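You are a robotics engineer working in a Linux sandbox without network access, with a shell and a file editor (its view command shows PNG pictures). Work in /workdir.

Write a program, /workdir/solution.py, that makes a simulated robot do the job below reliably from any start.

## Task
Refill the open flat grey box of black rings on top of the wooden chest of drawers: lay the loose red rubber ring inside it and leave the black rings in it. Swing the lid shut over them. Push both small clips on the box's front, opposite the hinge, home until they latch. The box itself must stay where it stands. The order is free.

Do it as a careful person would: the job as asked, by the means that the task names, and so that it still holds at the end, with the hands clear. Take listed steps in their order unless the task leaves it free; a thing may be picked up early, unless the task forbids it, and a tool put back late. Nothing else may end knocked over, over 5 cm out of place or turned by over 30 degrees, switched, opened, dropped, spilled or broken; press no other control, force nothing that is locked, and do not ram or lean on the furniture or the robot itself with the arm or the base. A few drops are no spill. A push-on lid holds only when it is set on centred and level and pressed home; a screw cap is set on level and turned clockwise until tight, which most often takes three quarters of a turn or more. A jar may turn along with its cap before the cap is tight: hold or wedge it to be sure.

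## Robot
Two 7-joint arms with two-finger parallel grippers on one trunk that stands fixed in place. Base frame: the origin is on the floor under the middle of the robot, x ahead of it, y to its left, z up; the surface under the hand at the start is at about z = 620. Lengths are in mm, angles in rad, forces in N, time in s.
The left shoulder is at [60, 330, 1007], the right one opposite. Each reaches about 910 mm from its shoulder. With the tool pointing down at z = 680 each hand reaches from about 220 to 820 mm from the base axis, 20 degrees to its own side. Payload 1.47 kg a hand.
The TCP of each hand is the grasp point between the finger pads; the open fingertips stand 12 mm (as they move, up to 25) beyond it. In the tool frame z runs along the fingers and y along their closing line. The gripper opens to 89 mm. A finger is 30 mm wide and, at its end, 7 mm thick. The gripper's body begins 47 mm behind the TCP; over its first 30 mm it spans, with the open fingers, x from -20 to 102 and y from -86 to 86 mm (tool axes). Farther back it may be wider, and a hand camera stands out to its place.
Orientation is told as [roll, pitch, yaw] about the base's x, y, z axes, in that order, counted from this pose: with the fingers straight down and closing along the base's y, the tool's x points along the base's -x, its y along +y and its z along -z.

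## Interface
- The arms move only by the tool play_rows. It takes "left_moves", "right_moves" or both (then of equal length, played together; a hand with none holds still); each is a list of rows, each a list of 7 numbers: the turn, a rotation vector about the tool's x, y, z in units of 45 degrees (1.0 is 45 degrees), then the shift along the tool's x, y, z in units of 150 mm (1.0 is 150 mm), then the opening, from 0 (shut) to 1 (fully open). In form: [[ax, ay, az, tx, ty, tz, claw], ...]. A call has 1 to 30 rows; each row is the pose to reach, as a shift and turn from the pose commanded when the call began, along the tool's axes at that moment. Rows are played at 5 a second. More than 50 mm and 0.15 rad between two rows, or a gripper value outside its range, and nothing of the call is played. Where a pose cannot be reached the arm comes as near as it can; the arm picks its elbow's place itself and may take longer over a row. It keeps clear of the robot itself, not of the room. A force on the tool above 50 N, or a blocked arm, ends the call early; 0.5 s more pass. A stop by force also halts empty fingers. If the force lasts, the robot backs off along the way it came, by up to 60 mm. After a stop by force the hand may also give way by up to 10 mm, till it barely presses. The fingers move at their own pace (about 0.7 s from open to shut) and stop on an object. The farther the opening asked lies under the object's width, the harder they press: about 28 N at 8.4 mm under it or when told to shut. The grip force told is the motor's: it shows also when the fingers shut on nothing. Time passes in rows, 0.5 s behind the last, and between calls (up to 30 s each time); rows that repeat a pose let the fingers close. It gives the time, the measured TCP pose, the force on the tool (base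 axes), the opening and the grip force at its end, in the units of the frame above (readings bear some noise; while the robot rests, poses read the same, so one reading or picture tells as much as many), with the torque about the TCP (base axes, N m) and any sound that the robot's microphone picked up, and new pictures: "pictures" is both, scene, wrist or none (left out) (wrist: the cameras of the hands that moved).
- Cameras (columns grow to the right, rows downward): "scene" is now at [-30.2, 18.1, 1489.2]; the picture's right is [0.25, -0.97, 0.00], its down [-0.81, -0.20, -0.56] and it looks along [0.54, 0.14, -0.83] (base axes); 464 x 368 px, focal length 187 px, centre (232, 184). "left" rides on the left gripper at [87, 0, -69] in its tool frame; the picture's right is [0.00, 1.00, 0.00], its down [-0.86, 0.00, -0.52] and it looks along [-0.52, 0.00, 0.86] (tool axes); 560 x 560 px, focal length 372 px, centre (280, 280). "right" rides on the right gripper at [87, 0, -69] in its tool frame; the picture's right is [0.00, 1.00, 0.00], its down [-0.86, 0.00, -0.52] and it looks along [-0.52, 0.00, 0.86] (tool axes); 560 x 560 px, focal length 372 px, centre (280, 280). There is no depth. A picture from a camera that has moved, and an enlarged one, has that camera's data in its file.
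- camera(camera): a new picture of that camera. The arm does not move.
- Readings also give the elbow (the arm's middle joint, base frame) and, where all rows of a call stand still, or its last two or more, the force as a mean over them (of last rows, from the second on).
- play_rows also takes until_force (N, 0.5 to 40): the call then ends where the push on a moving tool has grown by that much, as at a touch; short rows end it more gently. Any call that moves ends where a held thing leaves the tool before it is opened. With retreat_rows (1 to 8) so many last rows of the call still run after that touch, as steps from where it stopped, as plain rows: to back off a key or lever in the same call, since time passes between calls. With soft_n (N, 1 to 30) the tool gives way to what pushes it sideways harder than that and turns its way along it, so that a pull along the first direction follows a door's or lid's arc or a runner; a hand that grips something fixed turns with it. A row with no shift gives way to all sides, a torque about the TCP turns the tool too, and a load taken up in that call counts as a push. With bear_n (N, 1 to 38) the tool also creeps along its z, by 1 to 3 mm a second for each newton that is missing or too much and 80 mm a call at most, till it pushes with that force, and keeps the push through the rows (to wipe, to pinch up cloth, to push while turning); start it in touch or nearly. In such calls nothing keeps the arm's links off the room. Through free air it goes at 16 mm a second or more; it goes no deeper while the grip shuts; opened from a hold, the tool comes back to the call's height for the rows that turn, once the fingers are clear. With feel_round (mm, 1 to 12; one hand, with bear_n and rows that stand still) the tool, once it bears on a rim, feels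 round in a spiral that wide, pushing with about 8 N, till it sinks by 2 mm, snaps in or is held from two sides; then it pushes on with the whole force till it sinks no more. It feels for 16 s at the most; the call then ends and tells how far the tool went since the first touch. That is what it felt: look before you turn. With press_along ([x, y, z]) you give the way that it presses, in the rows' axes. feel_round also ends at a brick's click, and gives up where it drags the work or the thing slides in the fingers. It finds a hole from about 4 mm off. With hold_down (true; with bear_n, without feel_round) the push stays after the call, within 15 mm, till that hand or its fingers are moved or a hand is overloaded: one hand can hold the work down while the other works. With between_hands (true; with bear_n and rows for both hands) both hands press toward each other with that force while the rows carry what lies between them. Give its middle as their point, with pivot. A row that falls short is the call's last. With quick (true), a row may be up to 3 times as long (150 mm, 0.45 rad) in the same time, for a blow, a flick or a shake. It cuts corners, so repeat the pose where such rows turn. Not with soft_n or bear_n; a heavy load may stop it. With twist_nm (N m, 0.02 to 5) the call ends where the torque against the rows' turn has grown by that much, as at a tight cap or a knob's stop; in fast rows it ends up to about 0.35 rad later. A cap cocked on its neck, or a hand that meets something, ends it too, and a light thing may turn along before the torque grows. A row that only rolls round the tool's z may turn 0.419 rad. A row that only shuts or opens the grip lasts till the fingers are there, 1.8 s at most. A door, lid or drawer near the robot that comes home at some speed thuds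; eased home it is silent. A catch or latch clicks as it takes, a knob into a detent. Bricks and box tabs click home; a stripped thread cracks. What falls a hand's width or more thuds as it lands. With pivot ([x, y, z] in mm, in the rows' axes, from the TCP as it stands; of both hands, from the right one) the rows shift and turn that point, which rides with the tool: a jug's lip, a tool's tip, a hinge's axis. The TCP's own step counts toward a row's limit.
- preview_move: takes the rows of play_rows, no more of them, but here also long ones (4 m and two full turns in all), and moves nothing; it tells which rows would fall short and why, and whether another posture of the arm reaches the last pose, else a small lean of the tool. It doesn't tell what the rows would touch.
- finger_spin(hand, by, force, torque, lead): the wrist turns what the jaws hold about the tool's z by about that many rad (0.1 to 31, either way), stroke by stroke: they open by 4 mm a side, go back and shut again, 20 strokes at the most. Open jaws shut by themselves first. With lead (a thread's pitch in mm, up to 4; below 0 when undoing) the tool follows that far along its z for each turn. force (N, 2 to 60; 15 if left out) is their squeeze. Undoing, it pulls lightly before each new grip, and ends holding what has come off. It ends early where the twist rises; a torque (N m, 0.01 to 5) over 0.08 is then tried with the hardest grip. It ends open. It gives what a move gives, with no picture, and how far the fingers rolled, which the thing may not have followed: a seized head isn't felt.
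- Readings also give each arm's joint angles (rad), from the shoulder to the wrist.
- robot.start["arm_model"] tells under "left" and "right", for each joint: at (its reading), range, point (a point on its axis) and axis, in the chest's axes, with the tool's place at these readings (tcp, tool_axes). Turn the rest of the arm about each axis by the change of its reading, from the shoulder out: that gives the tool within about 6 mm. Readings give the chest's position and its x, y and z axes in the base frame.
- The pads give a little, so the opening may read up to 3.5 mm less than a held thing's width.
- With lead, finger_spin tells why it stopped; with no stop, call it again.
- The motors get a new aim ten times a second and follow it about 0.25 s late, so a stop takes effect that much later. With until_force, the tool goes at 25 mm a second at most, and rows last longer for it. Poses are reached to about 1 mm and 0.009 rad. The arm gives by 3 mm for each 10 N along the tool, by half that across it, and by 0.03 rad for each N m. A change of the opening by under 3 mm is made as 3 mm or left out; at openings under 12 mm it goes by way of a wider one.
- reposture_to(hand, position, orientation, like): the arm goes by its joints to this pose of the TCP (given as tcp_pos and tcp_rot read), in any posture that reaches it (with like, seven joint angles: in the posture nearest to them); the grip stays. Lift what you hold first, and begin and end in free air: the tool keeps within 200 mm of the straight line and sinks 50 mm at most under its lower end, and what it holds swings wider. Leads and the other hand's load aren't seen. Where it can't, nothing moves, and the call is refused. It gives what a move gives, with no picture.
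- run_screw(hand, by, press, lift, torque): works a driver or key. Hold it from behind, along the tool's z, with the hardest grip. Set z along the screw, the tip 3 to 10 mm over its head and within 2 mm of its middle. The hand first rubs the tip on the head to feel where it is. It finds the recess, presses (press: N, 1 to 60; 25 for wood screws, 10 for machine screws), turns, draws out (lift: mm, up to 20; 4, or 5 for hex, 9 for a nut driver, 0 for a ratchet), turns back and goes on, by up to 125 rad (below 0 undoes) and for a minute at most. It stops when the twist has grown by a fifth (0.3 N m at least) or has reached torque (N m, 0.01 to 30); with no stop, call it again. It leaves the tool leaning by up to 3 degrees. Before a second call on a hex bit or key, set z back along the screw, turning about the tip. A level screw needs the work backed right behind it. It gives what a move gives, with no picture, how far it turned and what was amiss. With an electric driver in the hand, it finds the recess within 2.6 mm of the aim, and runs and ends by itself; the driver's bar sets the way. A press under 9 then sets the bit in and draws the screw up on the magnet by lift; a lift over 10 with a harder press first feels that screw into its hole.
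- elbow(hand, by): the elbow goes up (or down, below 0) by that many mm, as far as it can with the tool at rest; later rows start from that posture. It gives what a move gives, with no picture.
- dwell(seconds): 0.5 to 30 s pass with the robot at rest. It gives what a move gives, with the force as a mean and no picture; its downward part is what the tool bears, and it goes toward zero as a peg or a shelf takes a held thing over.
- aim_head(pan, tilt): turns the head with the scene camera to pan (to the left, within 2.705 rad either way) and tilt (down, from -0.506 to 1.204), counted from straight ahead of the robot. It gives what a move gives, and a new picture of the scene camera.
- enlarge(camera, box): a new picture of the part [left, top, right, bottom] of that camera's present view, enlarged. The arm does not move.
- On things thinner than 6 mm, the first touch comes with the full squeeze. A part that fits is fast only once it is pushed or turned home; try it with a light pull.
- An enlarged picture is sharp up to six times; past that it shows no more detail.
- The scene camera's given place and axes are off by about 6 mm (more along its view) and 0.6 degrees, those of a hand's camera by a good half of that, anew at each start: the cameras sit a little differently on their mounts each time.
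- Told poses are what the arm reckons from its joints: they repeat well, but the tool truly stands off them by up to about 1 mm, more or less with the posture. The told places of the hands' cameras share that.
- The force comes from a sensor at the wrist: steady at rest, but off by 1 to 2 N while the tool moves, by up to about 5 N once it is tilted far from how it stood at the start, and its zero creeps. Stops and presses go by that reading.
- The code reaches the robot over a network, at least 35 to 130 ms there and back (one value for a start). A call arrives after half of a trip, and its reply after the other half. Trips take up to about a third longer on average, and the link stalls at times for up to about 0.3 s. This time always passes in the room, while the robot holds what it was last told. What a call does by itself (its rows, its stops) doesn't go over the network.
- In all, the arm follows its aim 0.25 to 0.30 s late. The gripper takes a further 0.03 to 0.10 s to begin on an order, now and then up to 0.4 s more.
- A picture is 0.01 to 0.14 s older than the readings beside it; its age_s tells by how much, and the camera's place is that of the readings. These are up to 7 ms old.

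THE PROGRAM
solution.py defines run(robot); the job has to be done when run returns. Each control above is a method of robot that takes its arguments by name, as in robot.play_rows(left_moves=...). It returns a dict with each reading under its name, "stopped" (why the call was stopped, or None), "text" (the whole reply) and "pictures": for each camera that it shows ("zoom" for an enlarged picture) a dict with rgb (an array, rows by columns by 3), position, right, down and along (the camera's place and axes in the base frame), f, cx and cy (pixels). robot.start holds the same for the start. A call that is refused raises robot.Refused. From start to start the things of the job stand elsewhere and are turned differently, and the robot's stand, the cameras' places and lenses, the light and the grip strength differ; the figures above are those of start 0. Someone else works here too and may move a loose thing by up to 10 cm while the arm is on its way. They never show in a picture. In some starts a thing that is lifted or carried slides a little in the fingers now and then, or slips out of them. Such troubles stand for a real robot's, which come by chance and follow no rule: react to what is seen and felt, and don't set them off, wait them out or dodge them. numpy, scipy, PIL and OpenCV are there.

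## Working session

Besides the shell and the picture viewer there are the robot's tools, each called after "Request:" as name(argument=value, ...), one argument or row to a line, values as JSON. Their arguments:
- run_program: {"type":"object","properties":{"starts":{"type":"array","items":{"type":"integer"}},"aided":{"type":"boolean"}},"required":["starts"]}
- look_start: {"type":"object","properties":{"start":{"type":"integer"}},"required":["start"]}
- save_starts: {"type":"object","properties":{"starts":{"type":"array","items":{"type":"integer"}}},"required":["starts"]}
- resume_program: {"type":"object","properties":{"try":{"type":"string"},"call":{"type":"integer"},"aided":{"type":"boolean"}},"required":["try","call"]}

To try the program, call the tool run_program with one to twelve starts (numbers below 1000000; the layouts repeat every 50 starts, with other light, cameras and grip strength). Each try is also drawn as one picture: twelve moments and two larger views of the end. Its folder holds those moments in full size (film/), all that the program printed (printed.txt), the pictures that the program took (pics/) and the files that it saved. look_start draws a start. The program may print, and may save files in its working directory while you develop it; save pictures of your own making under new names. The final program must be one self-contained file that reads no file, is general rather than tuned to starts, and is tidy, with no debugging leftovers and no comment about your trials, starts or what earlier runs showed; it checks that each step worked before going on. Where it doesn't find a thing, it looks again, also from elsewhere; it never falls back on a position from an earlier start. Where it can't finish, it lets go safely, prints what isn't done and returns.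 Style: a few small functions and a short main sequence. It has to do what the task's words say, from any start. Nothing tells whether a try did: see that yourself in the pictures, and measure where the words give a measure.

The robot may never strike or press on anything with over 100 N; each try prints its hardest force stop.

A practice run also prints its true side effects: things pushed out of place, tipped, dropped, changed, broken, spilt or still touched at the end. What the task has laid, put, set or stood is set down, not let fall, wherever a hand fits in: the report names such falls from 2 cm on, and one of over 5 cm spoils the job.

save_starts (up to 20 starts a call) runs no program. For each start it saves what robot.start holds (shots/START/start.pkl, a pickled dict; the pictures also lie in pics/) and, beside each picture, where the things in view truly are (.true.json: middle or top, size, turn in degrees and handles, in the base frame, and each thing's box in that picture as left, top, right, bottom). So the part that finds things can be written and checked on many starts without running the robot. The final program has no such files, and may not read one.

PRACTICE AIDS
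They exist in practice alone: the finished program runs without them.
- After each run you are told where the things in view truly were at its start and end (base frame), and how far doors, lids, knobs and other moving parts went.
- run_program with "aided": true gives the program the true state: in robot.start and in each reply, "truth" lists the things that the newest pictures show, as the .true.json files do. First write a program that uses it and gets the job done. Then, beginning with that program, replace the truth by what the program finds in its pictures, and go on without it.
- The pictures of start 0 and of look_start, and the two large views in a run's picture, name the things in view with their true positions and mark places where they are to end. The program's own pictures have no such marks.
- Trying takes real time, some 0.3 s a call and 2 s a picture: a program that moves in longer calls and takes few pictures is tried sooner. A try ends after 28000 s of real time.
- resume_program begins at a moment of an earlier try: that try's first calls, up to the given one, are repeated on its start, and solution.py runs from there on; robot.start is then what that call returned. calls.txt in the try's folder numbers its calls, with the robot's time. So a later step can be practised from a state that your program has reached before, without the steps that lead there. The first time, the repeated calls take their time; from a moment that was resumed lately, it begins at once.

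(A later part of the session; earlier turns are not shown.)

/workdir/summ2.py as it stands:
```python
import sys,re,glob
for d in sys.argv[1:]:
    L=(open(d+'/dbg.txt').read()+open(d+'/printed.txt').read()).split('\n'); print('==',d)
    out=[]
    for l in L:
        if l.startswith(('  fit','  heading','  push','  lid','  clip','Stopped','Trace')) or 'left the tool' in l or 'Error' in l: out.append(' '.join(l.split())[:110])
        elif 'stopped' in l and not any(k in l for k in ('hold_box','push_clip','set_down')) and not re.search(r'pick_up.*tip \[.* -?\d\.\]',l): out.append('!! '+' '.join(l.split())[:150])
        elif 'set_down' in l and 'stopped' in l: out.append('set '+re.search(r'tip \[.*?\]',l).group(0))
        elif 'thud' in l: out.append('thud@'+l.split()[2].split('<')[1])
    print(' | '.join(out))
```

Request:
run_program(
  starts=[7,19,21,22,24,26,29,30,31,32,34,15],
  aided=false,
)

```text
start 7: the program ran to its end; ended at 184 s after 85 calls; force stops 0; side effects: none; picture: runs/032_start7/film.png
truly, at the start (base frame, mm): silicone seal middle [286.0, 22.0, 623.0], turned -102.0 degrees; seal box middle [610.0, 0.0, 640.0], turned -120.0 degrees; seal box lid middle [812.0, -116.0, 803.0], turned to 110.0 degrees (shut 0.0, open 110.0); seal box left clip middle [490.0, 139.0, 664.0], turned to 30.0 degrees (shut 0.0, open 80.0); seal box right clip middle [430.0, 35.0, 664.0], turned to 30.0 degrees (shut 0.0, open 80.0); cap middle [410.0, -270.0, 749.0], turned 140.0 degrees
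truly, at the end (base frame, mm): silicone seal middle [599.0, -24.0, 626.0], turned -104.0 degrees; seal box middle [610.0, 2.0, 640.0], turned -120.0 degrees; seal box lid middle [610.0, 2.0, 681.0], turned to -0.0 degrees (shut 0.0, open 110.0); seal box left clip middle [502.0, 134.0, 668.0], turned to 0.0 degrees (shut 0.0, open 80.0); seal box right clip middle [442.0, 30.0, 668.0], turned to 0.0 degrees (shut 0.0, open 80.0); cap middle [350.0, -400.0, 749.0], turned 90.0 degrees; cap middle [410.0, -270.0, 749.0], turned 140.0 degrees; sample bottle middle [350.0, -400.0, 688.0], turned 90.0 degrees; reagent bottle middle [410.0, -270.0, 688.0], turned 140.0 degrees; ear defenders middle [410.0, 300.0, 661.0], turned 160.0 degrees
truly, parts that move: seal box lid turns from 0 (shut) to 110 (open) degrees: 110 at the start, -0 to 110 on the way, -0 at the end; seal box left clip turns from 0 (shut) to 80 (open) degrees: 30 at the start, -0 to 30.1 on the way, 0 at the end; seal box right clip turns from 0 (shut) to 80 (open) degrees: 30 at the start, 0 to 30.1 on the way, 0 at the end; top sheet stock chest drawer slides from 0 (shut) to 613 (open) mm: 0 at the start, 0 to 0 on the way, 0 at the end; second sheet stock chest drawer slides from 0 (shut) to 613 (open) mm: 0 at the start, 0 to 0 on the way, 0 at the end; third sheet stock chest drawer slides from 0 (shut) to 613 (open) mm: 0 at the start, 0 to 0 on the way, 0 at the end; battery charger switch turns from 0 (shut) to 90 (open) degrees: 0 at the start, 0 to 0 on the way, 0 at the end; counting scale switch turns from 0 (shut) to 90 (open) degrees: -0 at the start, -0 to -0 on the way, -0 at the end

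start 19: the program ran to its end; ended at 183 s after 83 calls; force stops 0; side effects: none; picture: runs/032_start19/film.png
truly, at the start (base frame, mm): silicone seal middle [492.0, -324.0, 623.0], turned -142.0 degrees; seal box middle [623.0, -82.0, 640.0], turned -119.0 degrees; seal box lid middle [826.0, -196.0, 803.0], turned to 110.0 degrees (shut 0.0, open 110.0); seal box left clip middle [502.0, 56.0, 664.0], turned to 30.0 degrees (shut 0.0, open 80.0); seal box right clip middle [443.0, -49.0, 664.0], turned to 30.0 degrees (shut 0.0, open 80.0); cap middle [341.0, -320.0, 749.0], turned 140.0 degrees
truly, at the end (base frame, mm): silicone seal middle [610.0, -110.0, 626.0], turned -132.0 degrees; seal box middle [623.0, -80.0, 640.0], turned -120.0 degrees; seal box lid middle [623.0, -80.0, 681.0], turned to -0.0 degrees (shut 0.0, open 110.0); seal box left clip middle [514.0, 51.0, 668.0], turned to 0.0 degrees (shut 0.0, open 80.0); seal box right clip middle [454.0, -53.0, 668.0], turned to 0.0 degrees (shut 0.0, open 80.0); cap middle [341.0, -320.0, 749.0], turned 140.0 degrees; cap middle [281.0, -450.0, 749.0], turned 90.0 degrees; reagent bottle middle [341.0, -320.0, 688.0], turned 140.0 degrees; sample bottle middle [281.0, -450.0, 688.0], turned 90.0 degrees
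truly, parts that move: seal box lid turns from 0 (shut) to 110 (open) degrees: 110 at the start, -0 to 110 on the way, -0 at the end; seal box left clip turns from 0 (shut) to 80 (open) degrees: 30 at the start, 0 to 30.1 on the way, 0 at the end; seal box right clip turns from 0 (shut) to 80 (open) degrees: 30 at the start, -0 to 30.1 on the way, 0 at the end; top sheet stock chest drawer slides from 0 (shut) to 613 (open) mm: 0 at the start, 0 to 0 on the way, 0 at the end; second sheet stock chest drawer slides from 0 (shut) to 613 (open) mm: 0 at the start, 0 to 0 on the way, 0 at the end; third sheet stock chest drawer slides from 0 (shut) to 613 (open) mm: 0 at the start, 0 to 0 on the way, 0 at the end; counting scale pan slides from -3 (shut) to 14 (open) mm: 0 at the start, 0 to 0 on the way, 0 at the end

start 21: the program ran to its end; ended at 183 s after 84 calls; force stops 0; side effects: none; picture: runs/032_start21/film.png
truly, at the start (base frame, mm): silicone seal middle [593.0, -198.0, 623.0], turned -57.0 degrees; seal box middle [647.0, 79.0, 640.0], turned -121.0 degrees; seal box lid middle [847.0, -40.0, 803.0], turned to 110.0 degrees (shut 0.0, open 110.0); seal box left clip middle [528.0, 219.0, 664.0], turned to 30.0 degrees (shut 0.0, open 80.0); seal box right clip middle [467.0, 116.0, 664.0], turned to 30.0 degrees (shut 0.0, open 80.0); cap middle [450.0, -188.0, 749.0], turned 140.0 degrees
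truly, at the end (base frame, mm): silicone seal middle [631.0, 53.0, 626.0], turned -59.0 degrees; seal box middle [647.0, 81.0, 640.0], turned -121.0 degrees; seal box lid middle [647.0, 81.0, 681.0], turned to -0.0 degrees (shut 0.0, open 110.0); seal box left clip middle [540.0, 215.0, 668.0], turned to 0.0 degrees (shut 0.0, open 80.0); seal box right clip middle [479.0, 112.0, 668.0], turned to 0.0 degrees (shut 0.0, open 80.0); cap middle [390.0, -318.0, 749.0], turned 90.0 degrees; cap middle [450.0, -188.0, 749.0], turned 140.0 degrees; sample bottle middle [390.0, -318.0, 688.0], turned 90.0 degrees; ear defenders middle [450.0, 382.0, 661.0], turned 160.0 degrees
truly, parts that move: seal box lid turns from 0 (shut) to 110 (open) degrees: 110 at the start, -0 to 110 on the way, -0 at the end; seal box left clip turns from 0 (shut) to 80 (open) degrees: 30 at the start, -0 to 30.1 on the way, 0 at the end; seal box right clip turns from 0 (shut) to 80 (open) degrees: 30 at the start, -0 to 30.1 on the way, 0 at the end; top sheet stock chest drawer slides from 0 (shut) to 613 (open) mm: 0 at the start, 0 to 0 on the way, 0 at the end; second sheet stock chest drawer slides from 0 (shut) to 613 (open) mm: 0 at the start, 0 to 0 on the way, 0 at the end; third sheet stock chest drawer slides from 0 (shut) to 613 (open) mm: 0 at the start, 0 to 0 on the way, 0 at the end; battery charger switch turns from 0 (shut) to 90 (open) degrees: 0 at the start, 0 to 0 on the way, 0 at the end; counting scale pan slides from -3 (shut) to 14 (open) mm: 0 at the start, 0 to 0 on the way, 0 at the end

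start 22: the program ran to its end; ended at 185 s after 84 calls; force stops 0; side effects: none; picture: runs/032_start22/film.png
truly, at the start (base frame, mm): silicone seal middle [400.0, 134.0, 623.0], turned 124.0 degrees; seal box middle [647.0, 44.0, 640.0], turned -121.0 degrees; seal box lid middle [847.0, -75.0, 803.0], turned to 110.0 degrees (shut 0.0, open 110.0); seal box left clip middle [528.0, 184.0, 664.0], turned to 30.0 degrees (shut 0.0, open 80.0); seal box right clip middle [467.0, 81.0, 664.0], turned to 30.0 degrees (shut 0.0, open 80.0); cap middle [450.0, -223.0, 749.0], turned 140.0 degrees; cap middle [390.0, -353.0, 749.0], turned 90.0 degrees
truly, at the end (base frame, mm): silicone seal middle [635.0, 17.0, 626.0], turned 120.0 degrees; seal box middle [647.0, 45.0, 640.0], turned -121.0 degrees; seal box lid middle [647.0, 45.0, 681.0], turned to -0.0 degrees (shut 0.0, open 110.0); seal box left clip middle [540.0, 178.0, 668.0], turned to 0.0 degrees (shut 0.0, open 80.0); seal box right clip middle [479.0, 75.0, 668.0], turned to 0.0 degrees (shut 0.0, open 80.0); cap middle [390.0, -353.0, 749.0], turned 90.0 degrees; cap middle [450.0, -223.0, 749.0], turned 140.0 degrees; sample bottle middle [390.0, -353.0, 688.0], turned 90.0 degrees; ear defenders middle [450.0, 347.0, 661.0], turned 160.0 degrees
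truly, parts that move: seal box lid turns from 0 (shut) to 110 (open) degrees: 110 at the start, -0 to 110 on the way, -0 at the end; seal box left clip turns from 0 (shut) to 80 (open) degrees: 30 at the start, 0 to 30.1 on the way, 0 at the end; seal box right clip turns from 0 (shut) to 80 (open) degrees: 30 at the start, -0 to 30.1 on the way, 0 at the end; top sheet stock chest drawer slides from 0 (shut) to 613 (open) mm: 0 at the start, 0 to 0 on the way, 0 at the end; second sheet stock chest drawer slides from 0 (shut) to 613 (open) mm: 0 at the start, 0 to 0 on the way, 0 at the end; third sheet stock chest drawer slides from 0 (shut) to 613 (open) mm: 0 at the start, 0 to 0 on the way, 0 at the end

start 24: the program ran to its end; ended at 181 s after 79 calls; force stops 0; side effects: none; picture: runs/032_start24/film.png
truly, at the start (base frame, mm): silicone seal middle [402.0, -43.0, 623.0], turned -54.0 degrees; seal box middle [647.0, -42.0, 640.0], turned -121.0 degrees; seal box lid middle [847.0, -161.0, 803.0], turned to 110.0 degrees (shut 0.0, open 110.0); seal box left clip middle [528.0, 98.0, 664.0], turned to 30.0 degrees (shut 0.0, open 80.0); seal box right clip middle [467.0, -5.0, 664.0], turned to 30.0 degrees (shut 0.0, open 80.0)
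truly, at the end (base frame, mm): silicone seal middle [619.0, -86.0, 626.0], turned -36.0 degrees; seal box middle [647.0, -41.0, 640.0], turned -121.0 degrees; seal box lid middle [647.0, -41.0, 681.0], turned to -0.0 degrees (shut 0.0, open 110.0); seal box left clip middle [540.0, 93.0, 668.0], turned to 0.0 degrees (shut 0.0, open 80.0); seal box right clip middle [479.0, -11.0, 668.0], turned to 0.0 degrees (shut 0.0, open 80.0); cap middle [390.0, -439.0, 749.0], turned 90.0 degrees; cap middle [450.0, -309.0, 749.0], turned 140.0 degrees; sample bottle middle [390.0, -439.0, 688.0], turned 90.0 degrees; reagent bottle middle [450.0, -309.0, 688.0], turned 140.0 degrees
truly, parts that move: seal box lid turns from 0 (shut) to 110 (open) degrees: 110 at the start, -0 to 110 on the way, -0 at the end; seal box left clip turns from 0 (shut) to 80 (open) degrees: 30 at the start, 0 to 30.1 on the way, 0 at the end; seal box right clip turns from 0 (shut) to 80 (open) degrees: 30 at the start, -0 to 30.1 on the way, 0 at the end; top sheet stock chest drawer slides from 0 (shut) to 613 (open) mm: 0 at the start, 0 to 0 on the way, 0 at the end; second sheet stock chest drawer slides from 0 (shut) to 613 (open) mm: 0 at the start, 0 to 0 on the way, 0 at the end; third sheet stock chest drawer slides from 0 (shut) to 613 (open) mm: 0 at the start, 0 to 0 on the way, 0 at the end; counting scale pan slides from -3 (shut) to 14 (open) mm: 0 at the start, 0 to 0 on the way, 0 at the end

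start 26: the program ran to its end; ended at 186 s after 88 calls; force stops 0; side effects: none; picture: runs/032_start26/film.png
truly, at the start (base frame, mm): silicone seal middle [336.0, -113.0, 623.0], turned -152.0 degrees; seal box middle [616.0, 0.0, 640.0], turned -120.0 degrees; seal box lid middle [818.0, -116.0, 803.0], turned to 110.0 degrees (shut 0.0, open 110.0); seal box left clip middle [496.0, 139.0, 664.0], turned to 30.0 degrees (shut 0.0, open 80.0); seal box right clip middle [436.0, 35.0, 664.0], turned to 30.0 degrees (shut 0.0, open 80.0)
truly, at the end (base frame, mm): silicone seal middle [605.0, -26.0, 626.0], turned -142.0 degrees; seal box middle [616.0, 1.0, 640.0], turned -120.0 degrees; seal box lid middle [616.0, 1.0, 681.0], turned to -0.0 degrees (shut 0.0, open 110.0); seal box left clip middle [508.0, 133.0, 668.0], turned to 0.0 degrees (shut 0.0, open 80.0); seal box right clip middle [448.0, 30.0, 668.0], turned to 0.0 degrees (shut 0.0, open 80.0); cap middle [356.0, -400.0, 749.0], turned 90.0 degrees; cap middle [416.0, -270.0, 749.0], turned 140.0 degrees; sample bottle middle [356.0, -400.0, 688.0], turned 90.0 degrees; reagent bottle middle [416.0, -270.0, 688.0], turned 140.0 degrees; ear defenders middle [416.0, 300.0, 661.0], turned 160.0 degrees
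truly, parts that move: seal box lid turns from 0 (shut) to 110 (open) degrees: 110 at the start, -0 to 110 on the way, -0 at the end; seal box left clip turns from 0 (shut) to 80 (open) degrees: 30 at the start, -0 to 30.1 on the way, 0 at the end; seal box right clip turns from 0 (shut) to 80 (open) degrees: 30 at the start, -0 to 30.1 on the way, 0 at the end; top sheet stock chest drawer slides from 0 (shut) to 613 (open) mm: 0 at the start, 0 to 0 on the way, 0 at the end; second sheet stock chest drawer slides from 0 (shut) to 613 (open) mm: 0 at the start, 0 to 0 on the way, 0 at the end; third sheet stock chest drawer slides from 0 (shut) to 613 (open) mm: 0 at the start, 0 to 0 on the way, 0 at the end; battery charger switch turns from 0 (shut) to 90 (open) degrees: 0 at the start, 0 to 0 on the way, 0 at the end

start 29: the program ran to its end; ended at 182 s after 83 calls; force stops 1, the hardest at 50 N; side effects: none; picture: runs/032_start29/film.png
truly, at the start (base frame, mm): silicone seal middle [565.0, -348.0, 623.0], turned -42.0 degrees; seal box middle [647.0, -97.0, 640.0], turned -121.0 degrees; seal box lid middle [847.0, -216.0, 803.0], turned to 110.0 degrees (shut 0.0, open 110.0); seal box left clip middle [528.0, 43.0, 664.0], turned to 30.0 degrees (shut 0.0, open 80.0); seal box right clip middle [467.0, -60.0, 664.0], turned to 30.0 degrees (shut 0.0, open 80.0); cap middle [450.0, -364.0, 749.0], turned 140.0 degrees
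truly, at the end (base frame, mm): silicone seal middle [634.0, -122.0, 626.0], turned -37.0 degrees; seal box middle [647.0, -95.0, 640.0], turned -121.0 degrees; seal box lid middle [647.0, -95.0, 681.0], turned to -0.0 degrees (shut 0.0, open 110.0); seal box left clip middle [540.0, 38.0, 668.0], turned to 0.0 degrees (shut 0.0, open 80.0); seal box right clip middle [479.0, -65.0, 668.0], turned to 0.0 degrees (shut 0.0, open 80.0); cap middle [450.0, -364.0, 749.0], turned 140.0 degrees; cap middle [390.0, -494.0, 749.0], turned 90.0 degrees; reagent bottle middle [450.0, -364.0, 688.0], turned 140.0 degrees; sample bottle middle [390.0, -494.0, 688.0], turned 90.0 degrees
truly, parts that move: seal box lid turns from 0 (shut) to 110 (open) degrees: 110 at the start, -0 to 110 on the way, -0 at the end; seal box left clip turns from 0 (shut) to 80 (open) degrees: 30 at the start, 0 to 30.2 on the way, 0 at the end; seal box right clip turns from 0 (shut) to 80 (open) degrees: 30 at the start, -0 to 30.1 on the way, 0 at the end; top sheet stock chest drawer slides from 0 (shut) to 613 (open) mm: 0 at the start, 0 to 0 on the way, 0 at the end; second sheet stock chest drawer slides from 0 (shut) to 613 (open) mm: 0 at the start, 0 to 0 on the way, 0 at the end; third sheet stock chest drawer slides from 0 (shut) to 613 (open) mm: 0 at the start, 0 to 0 on the way, 0 at the end; counting scale pan slides from -3 (shut) to 14 (open) mm: 0 at the start, 0 to 0 on the way, 0 at the end

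start 30: the program ran to its end; ended at 187 s after 87 calls; force stops 0; side effects: none; picture: runs/032_start30/film.png
truly, at the start (base frame, mm): silicone seal middle [303.0, -112.0, 623.0], turned -90.0 degrees; seal box middle [647.0, -8.0, 640.0], turned -121.0 degrees; seal box lid middle [847.0, -127.0, 803.0], turned to 110.0 degrees (shut 0.0, open 110.0); seal box left clip middle [528.0, 132.0, 664.0], turned to 30.0 degrees (shut 0.0, open 80.0); seal box right clip middle [467.0, 29.0, 664.0], turned to 30.0 degrees (shut 0.0, open 80.0)
truly, at the end (base frame, mm): silicone seal middle [633.0, -34.0, 626.0], turned -89.0 degrees; seal box middle [647.0, -7.0, 640.0], turned -121.0 degrees; seal box lid middle [647.0, -7.0, 681.0], turned to -0.0 degrees (shut 0.0, open 110.0); seal box left clip middle [539.0, 126.0, 668.0], turned to 0.0 degrees (shut 0.0, open 80.0); seal box right clip middle [478.0, 23.0, 668.0], turned to 0.0 degrees (shut 0.0, open 80.0); cap middle [390.0, -405.0, 749.0], turned 90.0 degrees; cap middle [450.0, -275.0, 749.0], turned 140.0 degrees; sample bottle middle [390.0, -405.0, 688.0], turned 90.0 degrees; reagent bottle middle [450.0, -275.0, 688.0], turned 140.0 degrees
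truly, parts that move: seal box lid turns from 0 (shut) to 110 (open) degrees: 110 at the start, -0 to 110 on the way, -0 at the end; seal box left clip turns from 0 (shut) to 80 (open) degrees: 30 at the start, 0 to 30.1 on the way, 0 at the end; seal box right clip turns from 0 (shut) to 80 (open) degrees: 30 at the start, -0 to 30.1 on the way, 0 at the end; top sheet stock chest drawer slides from 0 (shut) to 613 (open) mm: 0 at the start, 0 to 0 on the way, 0 at the end; second sheet stock chest drawer slides from 0 (shut) to 613 (open) mm: 0 at the start, 0 to 0 on the way, 0 at the end; third sheet stock chest drawer slides from 0 (shut) to 613 (open) mm: 0 at the start, 0 to 0 on the way, 0 at the end; battery charger switch turns from 0 (shut) to 90 (open) degrees: 0 at the start, 0 to 0 on the way, 0 at the end; counting scale switch turns from 0 (shut) to 90 (open) degrees: -0 at the start, -0 to -0 on the way, -0 at the end

start 31: the program ran to its end; ended at 219 s after 100 calls; force stops 0; side effects: none; picture: runs/032_start31/film.png
truly, at the start (base frame, mm): silicone seal middle [305.0, -140.0, 623.0], turned -6.0 degrees; seal box middle [572.0, 0.0, 640.0], turned -120.0 degrees; seal box lid middle [774.0, -116.0, 803.0], turned to 110.0 degrees (shut 0.0, open 110.0); seal box left clip middle [452.0, 139.0, 664.0], turned to 30.0 degrees (shut 0.0, open 80.0); seal box right clip middle [392.0, 35.0, 664.0], turned to 30.0 degrees (shut 0.0, open 80.0); cap middle [372.0, -270.0, 749.0], turned 140.0 degrees
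truly, at the end (base frame, mm): silicone seal middle [559.0, -24.0, 626.0], turned -12.0 degrees; seal box middle [573.0, 3.0, 640.0], turned -121.0 degrees; seal box lid middle [573.0, 3.0, 681.0], turned to -0.0 degrees (shut 0.0, open 110.0); seal box left clip middle [465.0, 136.0, 668.0], turned to 0.0 degrees (shut 0.0, open 80.0); seal box right clip middle [404.0, 33.0, 668.0], turned to 0.0 degrees (shut 0.0, open 80.0); cap middle [312.0, -400.0, 749.0], turned 90.0 degrees; cap middle [372.0, -270.0, 749.0], turned 140.0 degrees; sample bottle middle [312.0, -400.0, 688.0], turned 90.0 degrees; reagent bottle middle [372.0, -270.0, 688.0], turned 140.0 degrees; ear defenders middle [372.0, 300.0, 661.0], turned 160.0 degrees
truly, parts that move: seal box lid turns from 0 (shut) to 110 (open) degrees: 110 at the start, -0 to 110 on the way, -0 at the end; seal box left clip turns from 0 (shut) to 80 (open) degrees: 30 at the start, 0 to 30.1 on the way, 0 at the end; seal box right clip turns from 0 (shut) to 80 (open) degrees: 30 at the start, 0 to 30.1 on the way, 0 at the end; top sheet stock chest drawer slides from 0 (shut) to 613 (open) mm: 0 at the start, 0 to 0 on the way, 0 at the end; second sheet stock chest drawer slides from 0 (shut) to 613 (open) mm: 0 at the start, 0 to 0 on the way, 0 at the end; third sheet stock chest drawer slides from 0 (shut) to 613 (open) mm: 0 at the start, 0 to 0 on the way, 0 at the end; counting scale pan slides from -3 (shut) to 14 (open) mm: 0 at the start, 0 to 0 on the way, 0 at the end

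start 32: the program ran to its end; ended at 187 s after 87 calls; force stops 0; side effects: none; picture: runs/032_start32/film.png
truly, at the start (base frame, mm): silicone seal middle [290.0, 116.0, 623.0], turned 166.0 degrees; seal box middle [600.0, 50.0, 640.0], turned -120.0 degrees; seal box lid middle [802.0, -66.0, 803.0], turned to 110.0 degrees (shut 0.0, open 110.0); seal box left clip middle [480.0, 189.0, 664.0], turned to 30.0 degrees (shut 0.0, open 80.0); seal box right clip middle [420.0, 85.0, 664.0], turned to 30.0 degrees (shut 0.0, open 80.0); cap middle [400.0, -220.0, 749.0], turned 140.0 degrees
truly, at the end (base frame, mm): silicone seal middle [587.0, 23.0, 626.0], turned 156.0 degrees; seal box middle [601.0, 52.0, 640.0], turned -120.0 degrees; seal box lid middle [601.0, 52.0, 681.0], turned to -0.0 degrees (shut 0.0, open 110.0); seal box left clip middle [492.0, 184.0, 668.0], turned to 0.0 degrees (shut 0.0, open 80.0); seal box right clip middle [432.0, 80.0, 668.0], turned to 0.0 degrees (shut 0.0, open 80.0); cap middle [340.0, -350.0, 749.0], turned 90.0 degrees; cap middle [400.0, -220.0, 749.0], turned 140.0 degrees; sample bottle middle [340.0, -350.0, 688.0], turned 90.0 degrees; ear defenders middle [400.0, 350.0, 661.0], turned 160.0 degrees
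truly, parts that move: seal box lid turns from 0 (shut) to 110 (open) degrees: 110 at the start, -0 to 110 on the way, -0 at the end; seal box left clip turns from 0 (shut) to 80 (open) degrees: 30 at the start, 0 to 30.1 on the way, 0 at the end; seal box right clip turns from 0 (shut) to 80 (open) degrees: 30 at the start, -0 to 30.1 on the way, 0 at the end; top sheet stock chest drawer slides from 0 (shut) to 613 (open) mm: 0 at the start, 0 to 0 on the way, 0 at the end; second sheet stock chest drawer slides from 0 (shut) to 613 (open) mm: 0 at the start, 0 to 0 on the way, 0 at the end; third sheet stock chest drawer slides from 0 (shut) to 613 (open) mm: 0 at the start, 0 to 0 on the way, 0 at the end; battery charger switch turns from 0 (shut) to 90 (open) degrees: 0 at the start, 0 to 0 on the way, 0 at the end

start 34: the program ran to its end; ended at 187 s after 85 calls; force stops 0; side effects: none; picture: runs/032_start34/film.png
truly, at the start (base frame, mm): silicone seal middle [380.0, -46.0, 623.0], turned -162.0 degrees; seal box middle [647.0, -63.0, 640.0], turned -121.0 degrees; seal box lid middle [847.0, -182.0, 803.0], turned to 110.0 degrees (shut 0.0, open 110.0); seal box left clip middle [528.0, 77.0, 664.0], turned to 30.0 degrees (shut 0.0, open 80.0); seal box right clip middle [467.0, -26.0, 664.0], turned to 30.0 degrees (shut 0.0, open 80.0); cap middle [450.0, -330.0, 749.0], turned 140.0 degrees
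truly, at the end (base frame, mm): silicone seal middle [633.0, -89.0, 626.0], turned -152.0 degrees; seal box middle [647.0, -62.0, 640.0], turned -121.0 degrees; seal box lid middle [647.0, -62.0, 681.0], turned to -0.0 degrees (shut 0.0, open 110.0); seal box left clip middle [540.0, 72.0, 668.0], turned to 0.0 degrees (shut 0.0, open 80.0); seal box right clip middle [478.0, -31.0, 668.0], turned to 0.0 degrees (shut 0.0, open 80.0); cap middle [390.0, -460.0, 749.0], turned 90.0 degrees; cap middle [450.0, -330.0, 749.0], turned 140.0 degrees; sample bottle middle [390.0, -460.0, 688.0], turned 90.0 degrees; reagent bottle middle [450.0, -330.0, 688.0], turned 140.0 degrees
truly, parts that move: seal box lid turns from 0 (shut) to 110 (open) degrees: 110 at the start, -0 to 110 on the way, -0 at the end; seal box left clip turns from 0 (shut) to 80 (open) degrees: 30 at the start, -0 to 30.1 on the way, 0 at the end; seal box right clip turns from 0 (shut) to 80 (open) degrees: 30 at the start, 0 to 30.1 on the way, 0 at the end; top sheet stock chest drawer slides from 0 (shut) to 613 (open) mm: 0 at the start, 0 to 0 on the way, 0 at the end; second sheet stock chest drawer slides from 0 (shut) to 613 (open) mm: 0 at the start, 0 to 0 on the way, 0 at the end; third sheet stock chest drawer slides from 0 (shut) to 613 (open) mm: 0 at the start, 0 to 0 on the way, 0 at the end; counting scale pan slides from -3 (shut) to 14 (open) mm: 0 at the start, 0 to 0 on the way, 0 at the end

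start 15: the program ran to its end; ended at 187 s after 83 calls; force stops 0; side effects: none; picture: runs/032_start15/film.png
truly, at the start (base frame, mm): silicone seal middle [648.0, -307.0, 623.0], turned 93.0 degrees; seal box middle [647.0, -68.0, 640.0], turned -121.0 degrees; seal box lid middle [847.0, -187.0, 803.0], turned to 110.0 degrees (shut 0.0, open 110.0); seal box left clip middle [528.0, 72.0, 664.0], turned to 30.0 degrees (shut 0.0, open 80.0); seal box right clip middle [467.0, -31.0, 664.0], turned to 30.0 degrees (shut 0.0, open 80.0); cap middle [450.0, -335.0, 749.0], turned 140.0 degrees
truly, at the end (base frame, mm): silicone seal middle [634.0, -95.0, 626.0], turned 103.0 degrees; seal box middle [647.0, -67.0, 640.0], turned -121.0 degrees; seal box lid middle [647.0, -67.0, 681.0], turned to -0.0 degrees (shut 0.0, open 110.0); seal box left clip middle [540.0, 67.0, 668.0], turned to 0.0 degrees (shut 0.0, open 80.0); seal box right clip middle [478.0, -37.0, 668.0], turned to 0.0 degrees (shut 0.0, open 80.0); cap middle [390.0, -465.0, 749.0], turned 90.0 degrees; cap middle [450.0, -335.0, 749.0], turned 140.0 degrees; sample bottle middle [390.0, -465.0, 688.0], turned 90.0 degrees; reagent bottle middle [450.0, -335.0, 688.0], turned 140.0 degrees
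truly, parts that move: seal box lid turns from 0 (shut) to 110 (open) degrees: 110 at the start, -0 to 110 on the way, -0 at the end; seal box left clip turns from 0 (shut) to 80 (open) degrees: 30 at the start, 0 to 30.1 on the way, 0 at the end; seal box right clip turns from 0 (shut) to 80 (open) degrees: 30 at the start, -0 to 30.1 on the way, 0 at the end; top sheet stock chest drawer slides from 0 (shut) to 613 (open) mm: 0 at the start, 0 to 0 on the way, 0 at the end; second sheet stock chest drawer slides from 0 (shut) to 613 (open) mm: 0 at the start, 0 to 0 on the way, 0 at the end; third sheet stock chest drawer slides from 0 (shut) to 613 (open) mm: 0 at the start, 0 to 0 on the way, 0 at the end; counting scale pan slides from -3 (shut) to 14 (open) mm: 0 at the start, 0 to 0 on the way, 0 at the end; battery charger switch turns from 0 (shut) to 90 (open) degrees: 0 at the start, 0 to 0 on the way, 0 at the end
```

```bash
cd /workdir && python3 summ2.py runs/032_start* | sed 's/fit [^|]*| //g' | cut -c1-700; grep -n "50 N\|above 50\|force" runs/032_start29/dbg.txt | grep -v "changed by" | cut -c1-330
```

```text
== runs/032_start15
heading 68 low True 35.0 35.0 | !! 35.0 r play<pick_up<refill<run tip [ 649.4 -307.7 -5.5] F [ 0.2 -0.5 0.5] w 69.9/0.3 q [ 0.3 1. -0.3 1.6 0.4 0.6 -1.4] stopped in row 17 (right hand): | set tip [634.1 -96.1   4.7] | lid 108.5 0.46 | thud@lead_lid | lid top 72.6 | push True -17.0 -177.8 holder [ 8.8 -1. 28.8] | clip -60.0 -0.93 | lid top 72.7 | push True -9.1 -177.9 holder [ 5.6 -4.1 30.7] | clip 60.0 -1.0
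== runs/032_start19
heading 85 low True 35.0 35.0 | !! 34.1 r play<pick_up<refill<run tip [ 492.4 -324.7 -4.4] F [-0.2 0.2 0.8] w 70.0/0.3 q [ 0.3 0.7 -0.2 2.3 0.6 0.2 -1.9] stopped in row 17 (right hand): | set tip [ 610.3 -113.2    5.9] | lid 108.5 0.44 | thud@lead_lid | lid top 73.7 | push True -10.4 -176.9 holder [ 8. -0.9 28.7] | clip -60.0 -0.72 | lid top 73.7 | push True -17.0 -176.7 holder [ 7.3 -1.1 28.7] | clip 60.0 -1.0
== runs/032_start21
heading -1 low True 35.0 35.0 | !! 33.5 r play<pick_up<refill<run tip [ 594.9 -198.8 -5.4] F [0.4 0. 0.6] w 70.0/0.1 q [ 0.4 0.9 -0.2 1.8 0.3 0.5 0.1] stopped in row 17 (right hand): th | set tip [631.9  51.5   4.2] | lid 108.5 0.47 | thud@lead_lid | lid top 72.8 | push True -12.2 -176.8 holder [ 6.8 -2.5 29.9] | clip -60.0 -1.0 | lid top 72.7 | push True -15.2 -177.3 holder [ 5.6 -6.9 29.9] | clip 60.0 -1.0
== runs/032_start22
heading 146 low False 13.4 -4.3 | !! 35.5 r play<pick_up<refill<run tip [398.4 136.2 -6. ] F [0.6 0.1 0.6] w 69.9/0.4 q [ 0.9 0.9 -0. 1.7 0. 0.5 -1.6] stopped in row 17 (right hand): the  | set tip [632.   17.7   4.5] | lid 110.0 0.54 | thud@lead_lid | lid top 72.6 | push True -14.7 -176.6 holder [ 6.3 -3.4 29.2] | clip -60.0 -0.99 | lid top 72.3 | push True -11.6 -176.8 holder [ 5.6 -5.4 28.8] | clip 60.0 -1.0
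== runs/032_start24
heading -115 low True -12.7 -12.7 | !! 39.9 r play<pick_up<refill<run tip [403.6 -43.7 -5. ] F [-0.2 0.1 0.8] w 70.0/0.1 q [ 0.7 0.7 -0. 2.3 0. 0.2 2.7] stopped in row 17 (right hand): the  | 54.4 r play<refill<run<<module> tip [635.6 -71.3 50.2] F [ 0.2 -0.1 0.1] w 20.8/0.0 q [ 0.5 0.9 -0. 1.5 0. 0.7 | lid 109.0 0.47 | thud@lead_lid | lid top 73.3 | push True -13.0 -178.4 holder [ 6.9 -1.4 29.8] | clip -60.0 -0.61 | lid top 73.5 | push True -11.4 -178.7 holder [ 6. -3.2 29.6] | clip 60.0 -1.0
== runs/032_start26
heading 38 low True 35.0 35.0 | !! 36.5 r play<pick_up<refill<run tip [ 335.1 -114.7 -5.3] F [0. 0.3 1.5] w 70.0/0.2 q [ 0.6 0.6 -0. 2.6 -0.2 -0. 0.1] stopped in row 17 (right hand): th | set tip [603.1 -27.5   4.3] | lid 109.0 0.5 | thud@lead_lid | lid top 73.2 | push True -18.6 -178.8 holder [ 8.7 -1.8 28.2] | clip -60.0 -0.76 | lid top 72.9 | push True -22.8 -177.8 holder [ 7.4 -4. 30.3] | clip 60.0 -1.0
== runs/032_start29
heading 8 low True 35.0 35.0 | !! 33.1 r play<pick_up<refill<run tip [ 564.6 -347.6 -5.1] F [-0.4 -0.5 1. ] w 70.0/0.3 q [ 0.4 0.8 -0.3 2. 0.6 0.4 -0.6] stopped in row 17 (right hand): | set tip [ 633.9 -123.2    5.3] | set tip [ 633.9 -123.5    7.9] | lid 110.0 0.43 | thud@lead_lid | lid top 73.1 | push True -18.9 -175.6 holder [ 6.8 -2.9 30.1] | clip -60.0 -0.93 | lid top 73.2 | push True -10.7 -175.9 holder [ 6.2 -4.3 29.5] | clip 60.0 -1.0
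== runs/032_start30
heading 36 low True 35.0 35.0 | !! 37.8 r play<pick_up<refill<run tip [ 303.2 -112.7 -4.8] F [-0.3 0.2 0.8] w 69.9/0.4 q [ 0.7 0.5 -0. 2.7 -0.4 -0.1 0.4] stopped in row 17 (right hand): | set tip [633.7 -36.6   5.3] | lid 110.0 0.52 | thud@lead_lid | lid top 73.3 | push True -19.8 -177.3 holder [ 6.7 -0.4 29.3] | clip -60.0 -0.96 | lid top 73.2 | push True -18.4 -177.9 holder [ 5. -2.3 28.8] | clip 60.0 -1.0
== runs/032_start31
heading 67 low True 35.0 35.0 | !! 36.2 r play<pick_up<refill<run tip [ 306.8 -139.6 -5.1] F [-0.5 -0.3 1.3] w 70.1/0.6 q [ 0.7 0.5 0. 2.7 -0. -0.1 -0.5] stopped in row 17 (right hand): | 45.8 r play<refill<run<<module> tip [ 389.9 -142. 34. ] F [ 0.1 -0.1 -0.1] w 20.8/0.1 q [ 0.5 0.4 0. 2.5 -0. 0 | heading 60 low True 35.0 35.0 | !! 72.3 r play<pick_up<refill<run tip [ 376.2 -142.1 -5.1] F [-0.3 -0.1 1. ] w 69.8/0.2 q [ 0.4 0.6 0. 2.5 -0.4 0. -0.2] stopped in row 17 (right hand):  | 87.7 r play<shift<set_down<refill tip [559.9 -26.1 21.2] F [ 0. -0.2 -0.1] w 21.7/0.1 q [ 0.4 0.9 0.2 1.7 -0.3 | lid 111.0 0.55 | thud@lead_lid | lid top 73.1 | push True -12.9 -177.9 holder [ 8.8 -1.7 30.2] | c
== runs/032_start32
heading 120 low True 35.0 34.9 | !! 34.4 r play<pick_up<refill<run tip [291.1 116.8 -5.2] F [0. 0. 1.1] w 70.0/0.2 q [ 0.9 0.8 0.1 2. -0.3 0.4 -0.8] stopped in row 17 (right hand): the f | set tip [586.3  20.9   4.9] | lid 108.0 0.46 | thud@lead_lid | lid top 72.9 | push True -17.1 -178.6 holder [ 8.8 -1.1 28.3] | clip -60.0 -0.71 | lid top 72.9 | push True -13.6 -178.1 holder [ 6.6 -3.9 29.6] | clip 60.0 -1.0
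== runs/032_start34
heading 173 low True -3.7 -3.7 | !! 35.8 r play<pick_up<refill<run tip [379.3 -46.4 -5.1] F [-0.2 -0.1 1.3] w 70.0/0.0 q [ 0.8 0.6 -0. 2.3 0.2 0.2 -2.4] stopped in row 17 (right hand): t | set tip [632.  -89.5   5.2] | lid 109.0 0.51 | thud@lead_lid | lid top 73.4 | push True -16.6 -176.9 holder [ 9.6 -0.4 30.2] | clip -60.0 -0.99 | lid top 73.4 | push True -11.6 -176.6 holder [ 7.6 -3.5 29.3] | clip 60.0 -1.0
== runs/032_start7
heading 63 low True 34.9 34.7 | !! 35.5 r play<pick_up<refill<run tip [287.9 22.6 -5.1] F [ 0.3 -0.4 1.1] w 69.9/0.2 q [ 1. 0.6 0. 2.4 -0.1 0.2 -0. ] stopped in row 17 (right hand): the | set tip [599.  -25.4   4.8] | lid 110.0 0.54 | thud@lead_lid | lid top 73.2 | push True -7.2 -178.4 holder [ 7.7 -1.9 30. ] | clip -60.0 -0.63 | lid top 73.2 | push True -17.4 -178.3 holder [ 5.9 -2.7 29.4] | clip 60.0 -1.0
37:  52.5 r play<shift<grip<set_down                 tip [ 633.9 -123.5    7.9] F [-0.2 -0.3  0. ] w 47.6/2.9 q [ 0.6  1.  -0.4  1.5  0.5  0.7 -0.1] stopped in row 1 (right hand): the force on the tool passed its limit at 50 N (the readings are from after the stops so far: 1, the hardest at 50 N
38:  54.3 r play<shift<set_down<refill               tip [ 633.3 -123.1   47.9] F [-0.6  0.   0.2] w 58.0/0.0 q [ 0.7  0.9 -0.4  1.6  0.5  0.7 -0.1]  stops so far: 1, the hardest at 50 N
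39:  56.5 r play<shift<rise<look_down                tip [ 634.5 -123.5  310.6] F [-0.3 -0.1  0.2] w 58.0/0.1 q [ 0.7  0.5 -0.5  1.4  0.3  1.3  0. ]  stops so far: 1, the hardest at 50 N
40:  58.6 r play<travel<look_down<search             tip [ 608.6 -111.   309.1] F [-0.3 -0.6  0.6] w 88.8/0.1 q [ 0.9  0.2 -0.5  2.1  0.2  0.5 -0.1]  stops so far: 1, the hardest at 50 N
46:  65.1 r play<travel<swing_lid<shut_lid           tip [ 551.9 -412.4  405.4] F [-0.1 -0.1  0.2] w 88.8/0.1 q [ 0.7  0.1 -0.9  1.7  0.1  1.4  2.3]  stops so far: 1, the hardest at 50 N
49:  67.5 r reposture<swing_lid<shut_lid<run         tip [ 564.8 -394.9  419.8] F [ 0.2 -0.9  1.8] w 88.8/0.1 q [-0.3 -0.  -0.3  2.2  1.3  1.3  1.3]  stops so far: 1, the hardest at 50 N
50:  69.9 r play<swing_lid<shut_lid<run              tip [ 789.1 -366.1  304.5] F [ 0.1 -1.5  1.9] w 88.8/0.1 q [-0.2  0.8 -0.2  1.4  1.5  1.2  1.3]  stops so far: 1, the hardest at 50 N
51:  73.9 r play<swing_lid<shut_lid<run              tip [ 833.5 -308.1  275. ] F [ 0.5 -1.4  1.8] w 88.8/0.1 q [-0.2  0.9 -0.1  1.2  1.5  1.1  1.4]  stops so far: 1, the hardest at 50 N
52:  80.6 r play<lead_lid<swing_lid<shut_lid         tip [ 662.7 -219.   288.2] F [-0.4 -1.3  1.3] w 39.5/0.1 q [-0.1  0.3 -0.   2.1  1.8  1.   0.3]  stops so far: 1, the hardest at 50 N
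53:  85.8 r play<lead_lid<swing_lid<shut_lid         tip [520.6 -99.7  86.9] F [ 0.3 -1.4  0.7] w 88.8/0.2 q [ 0.2  0.6  0.   2.3  2.   0.8 -1.1]  stops so far: 1, the hardest at 50 N
54:  87.9 r play<lead_lid<swing_lid<shut_lid         tip [ 498.4 -137.3   74.5] F [ 0.3 -1.1  1.8] w 88.5/0.1 q [ 0.1  0.6 -0.   2.4  2.   0.9 -1.2]  heard: thud stops so far: 1, the hardest at 50 N
55:  89.3 r play<shift<swing_lid<shut_lid            tip [ 468.6 -195.7  119.7] F [ 0.  -1.1  1.7] w 88.5/0.1 q [ 0.   0.3 -0.1  2.6  1.8  0.9 -1.1]  stops so far: 1, the hardest at 50 N
56:  91.7 r play<shift<rise<swing_lid                tip [ 468.8 -195.9  406.5] F [ 0.4 -1.   1.6] w 88.5/0.1 q [-0.  -0.5 -0.1  2.6  1.1  1.  -0.1]  stops so far: 1, the hardest at 50 N
57:  93.8 r reposture<swing_lid<shut_lid<run         tip [ 460.5 -213.3  396.1] F [-0.2  0.4 -0.4] w 88.5/0.0 q [ 0.3 -0.2  0.   2.   0.   1.3 -0. ]  stops so far: 1, the hardest at 50 N
58:  96.3 r play<travel<look_down<search             tip [ 609.1 -112.   309.5] F [-0.6 -0.6  0.9] w 88.5/0.1 q [ 0.3  0.1  0.1  2.1 -0.   0.5  0. ]  stops so far: 1, the hardest at 50 N
62:  98.6 l play<shift<grip<run                      tip [360.5 400.1 450.1] F [ 0.1  0.  -0.1] w 0.0/22.3 q [-0.1 -0.6 -0.1  2.2 -0.1  1.5  0.1]  stops so far: 1, the hardest at 50 N
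63: 100.2 r play<travel<hold_box<latch               tip [ 599.  -135.5  166.2] F [-0.6 -0.6  0.8] w 0.0/21.4 q [ 0.3  0.4 -0.   2.3 -0.1 -0.   0.1]  stops so far: 1, the hardest at 50 N
64: 101.4 r play<hold_box<latch<run                  tip [ 600.  -135.9   91. ] F [-0.5 -0.5  0.6] w 0.0/20.8 q [ 0.3  0.6 -0.   2.3 -0.1 -0.2  0.1]  stops so far: 1, the hardest at 50 N
67: 106.3 r play<shift<hold_box<latch                tip [ 599.7 -135.9   73.1] F [-0.2 -4.6 30. ] w 0.0/22.0 q [ 0.4  0.7 -0.   2.3 -0.1 -0.3  0.1]  stops so far: 1, the hardest at 50 N
68: 108.7 r play<shift<hold_box<latch                tip [ 599.6 -136.    73.2] F [ 4.  -6.3 30.8] w 0.0/22.3 q [ 0.4  0.7 -0.   2.3 -0.1 -0.3  0.1]  stops so far: 1, the hardest at 50 N
69: 112.8 l play<travel<push_clip<latch              tip [424.  -31.1 220.8] F [ 0.   0.4 -0.2] w 0.0/21.9 q [ 0.2  0.3  0.6  2.  -0.2  0.9  2. ]  stops so far: 1, the hardest at 50 N
70: 114.2 l play<push_clip<latch<run                 tip [431.8 -35.5 120. ] F [-0.1  0.   0. ] w 0.0/22.1 q [ 0.3  0.5  0.5  2.  -0.4  0.7  2.1]  stops so far: 1, the hardest at 50 N
71: 118.0 l play<push_clip<latch<run                 tip [434.5 -37.   51.1] F [-0.3 -0.1 -0.3] w 0.0/22.8 q [ 0.4  0.7  0.4  2.  -0.5  0.6  2.1]  stops so far: 1, the hardest at 50 N
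73: 121.8 l play<shift<push_clip<latch               tip [462.7 -53.1  50.4] F [-5.   4.3  2.3] w 0.0/22.3 q [ 0.4  0.8  0.4  1.8 -0.5  0.6  2.1]  stops so far: 1, the hardest at 50 N
74: 122.8 l play<shift<push_clip<latch               tip [462.6 -53.4  50.6] F [-7.1  5.6  3.6] w 0.0/22.4 q [ 0.4  0.8  0.4  1.8 -0.5  0.6  2.1]  stops so far: 1, the hardest at 50 N
75: 123.8 l play<shift<push_clip<latch               tip [463.  -53.6  50.6] F [-10.2   7.5   5.6] w 0.0/22.6 q [ 0.4  0.8  0.4  1.8 -0.5  0.6  2.1]  stops so far: 1, the hardest at 50 N
76: 124.9 l play<shift<push_clip<latch               tip [463.3 -53.6  50.6] F [-12.4  10.3   8.6] w 0.0/22.0 q [ 0.4  0.8  0.4  1.8 -0.5  0.6  2.1]  stops so far: 1, the hardest at 50 N
77: 125.9 l play<shift<push_clip<latch               tip [465.4 -54.8  50.6] F [-13.2  10.5   9.4] w 0.0/22.3 q [ 0.4  0.8  0.4  1.8 -0.5  0.6  2.1]  stops so far: 1, the hardest at 50 N
78: 126.9 l play<shift<push_clip<latch               tip [466.4 -55.4  51. ] F [-14.9  12.    9.7] w 0.0/23.2 q [ 0.4  0.8  0.4  1.8 -0.5  0.6  2.1]  heard: click stops so far: 1, the hardest at 50 N
80: 128.5 l play<shift<push_clip<latch               tip [442.9 -41.3  50. ] F [ 0.  -0.1 -0.3] w 0.0/22.4 q [ 0.4  0.7  0.4  1.9 -0.5  0.6  2.1]  stops so far: 1, the hardest at 50 N
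81: 131.2 l play<shift<rise<push_clip                tip [443.5 -42.1 219.5] F [ 0.  -0.1 -0.2] w 0.0/22.7 q [ 0.3  0.4  0.6  1.9 -0.3  0.9  2. ]  stops so far: 1, the hardest at 50 N
82: 132.8 r play<shift<latch<run                     tip [ 601.  -135.2   83. ] F [-0.8 -0.7  0.9] w 0.0/21.1 q [ 0.3  0.6 -0.   2.2 -0.1 -0.2  0.1]  stops so far: 1, the hardest at 50 N
83: 134.8 r play<shift<rise<latch                    tip [ 601.1 -135.4  309.7] F [-0.6 -0.7  0.8] w 0.0/20.5 q [ 0.2  0.1  0.1  2.2 -0.   0.4 -0. ]  stops so far: 1, the hardest at 50 N
84: 138.1 l play<travel<latch<run                    tip [485.  178.6 311.1] F [ 0.2 -0.1 -0.1] w 0.0/22.7 q [-0.1 -0.   0.4  2.1  0.   1.1  1.4]  stops so far: 1, the hardest at 50 N
85: 139.8 r play<travel<look_down<search             tip [ 610.1 -109.7  309.3] F [-0.3 -0.7  0.8] w 88.8/0.1 q [ 0.3  0.1  0.1  2.1 -0.   0.5  0. ]  stops so far: 1, the hardest at 50 N
90: 142.5 r play<travel<hold_box<latch               tip [660.8 -32.7 165.8] F [-0.5 -1.   0.8] w 0.0/22.4 q [ 0.4  0.6  0.1  1.9 -0.2  0.1  0.1]  stops so far: 1, the hardest at 50 N
91: 143.8 r play<hold_box<latch<run                  tip [660.7 -32.1  90.4] F [-0.4 -0.6  0.9] w 0.0/22.4 q [ 0.4  0.8  0.   1.9 -0.2 -0.   0.1]  stops so far: 1, the hardest at 50 N
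94: 148.6 r play<shift<hold_box<latch                tip [661.4 -32.5  73.3] F [-1.4 -5.5 30. ] w 0.0/22.1 q [ 0.4  0.8 -0.   1.9 -0.2 -0.1  0.1]  stops so far: 1, the hardest at 50 N
95: 151.1 r play<shift<hold_box<latch                tip [661.2 -32.3  73.3] F [ 2.6 -7.3 30.4] w 0.0/21.5 q [ 0.5  0.8 -0.   1.9 -0.1 -0.1  0.1]  stops so far: 1, the hardest at 50 N
96: 152.8 l play<travel<push_clip<latch              tip [484.5  72.4 219.9] F [0.2 0.  0.1] w 0.0/22.2 q [ 0.1  0.2  0.5  2.1 -0.2  0.8  1.7]  stops so far: 1, the hardest at 50 N
97: 154.2 l play<push_clip<latch<run                 tip [493.8  68.2 119.7] F [ 0.   0.  -0.1] w 0.0/22.5 q [ 0.2  0.5  0.4  2.1 -0.3  0.6  1.8]  stops so far: 1, the hardest at 50 N
98: 157.8 l play<push_clip<latch<run                 tip [495.2  65.7  51.4] F [0. 0. 0.] w 0.0/22.7 q [ 0.2  0.7  0.3  2.1 -0.4  0.5  1.9]  stops so far: 1, the hardest at 50 N
100: 161.6 l play<shift<push_clip<latch               tip [523.8  49.5  50.8] F [-3.5  1.9  1.1] w 0.0/22.2 q [ 0.2  0.7  0.3  1.9 -0.4  0.6  1.8]  stops so far: 1, the hardest at 50 N
101: 162.6 l play<shift<push_clip<latch               tip [524.1  49.   51. ] F [-6.1  3.9  3.1] w 0.0/22.2 q [ 0.2  0.7  0.3  1.9 -0.4  0.6  1.8]  stops so far: 1, the hardest at 50 N
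102: 163.7 l play<shift<push_clip<latch               tip [524.5  48.8  51. ] F [-8.5  5.2  4.2] w 0.0/22.3 q [ 0.2  0.7  0.3  1.9 -0.4  0.6  1.8]  stops so far: 1, the hardest at 50 N
103: 164.7 l play<shift<push_clip<latch               tip [527.   47.3  51.4] F [-9.5  4.9  6.2] w 0.0/22.8 q [ 0.2  0.7  0.3  1.9 -0.4  0.6  1.8]  heard: click stops so far: 1, the hardest at 50 N
105: 166.2 l play<shift<push_clip<latch               tip [500.4  63.5  50.9] F [ 0.  -0.2  0. ] w 0.0/22.2 q [ 0.2  0.7  0.3  2.  -0.4  0.5  1.9]  stops so far: 1, the hardest at 50 N
106: 168.2 l play<shift<rise<push_clip                tip [500.7  63.8 220. ] F [ 0.1 -0.2  0. ] w 0.0/22.7 q [ 0.1  0.3  0.4  2.  -0.2  0.9  1.7]  stops so far: 1, the hardest at 50 N
107: 169.9 r play<shift<latch<run                     tip [662.4 -31.2  78.9] F [-0.6 -0.9  1. ] w 0.0/23.0 q [ 0.4  0.8  0.   1.8 -0.2 -0.   0.1]  stops so far: 1, the hardest at 50 N
108: 171.9 r play<shift<rise<latch                    tip [662.5 -31.1 310.4] F [-0.2 -0.7  1.1] w 0.0/23.0 q [ 0.3  0.4  0.1  1.8 -0.1  0.5  0.1]  stops so far: 1, the hardest at 50 N
109: 173.7 l play<travel<latch<run                    tip [484.9 178.6 309.4] F [ 0.1 -0.1 -0.2] w 0.0/22.3 q [-0.  -0.   0.4  2.1  0.   1.1  1.4]  stops so far: 1, the hardest at 50 N
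110: 175.3 r play<travel<look_down<search             tip [ 608.8 -109.4  309.2] F [-0.4 -0.7  0.6] w 88.8/0.0 q [ 0.3  0.1  0.1  2.1 -0.   0.5  0. ]  stops so far: 1, the hardest at 50 N
115: 178.9 r play<travel<park<run                     tip [ 359.5 -399.8  451.6] F [-0.2 -0.3  0.1] w 88.8/0.0 q [-0.1 -0.6 -0.1  2.2 -0.1  1.5  0.1]  stops so far: 1, the hardest at 50 N
116: 181.5 l play<travel<park<run                     tip [359.9 400.3 449.7] F [-0.2 -0.4 -0.1] w 0.0/22.4 q [-0.1 -0.6 -0.1  2.2 -0.   1.5  0. ]  stops so far: 1, the hardest at 50 N
```

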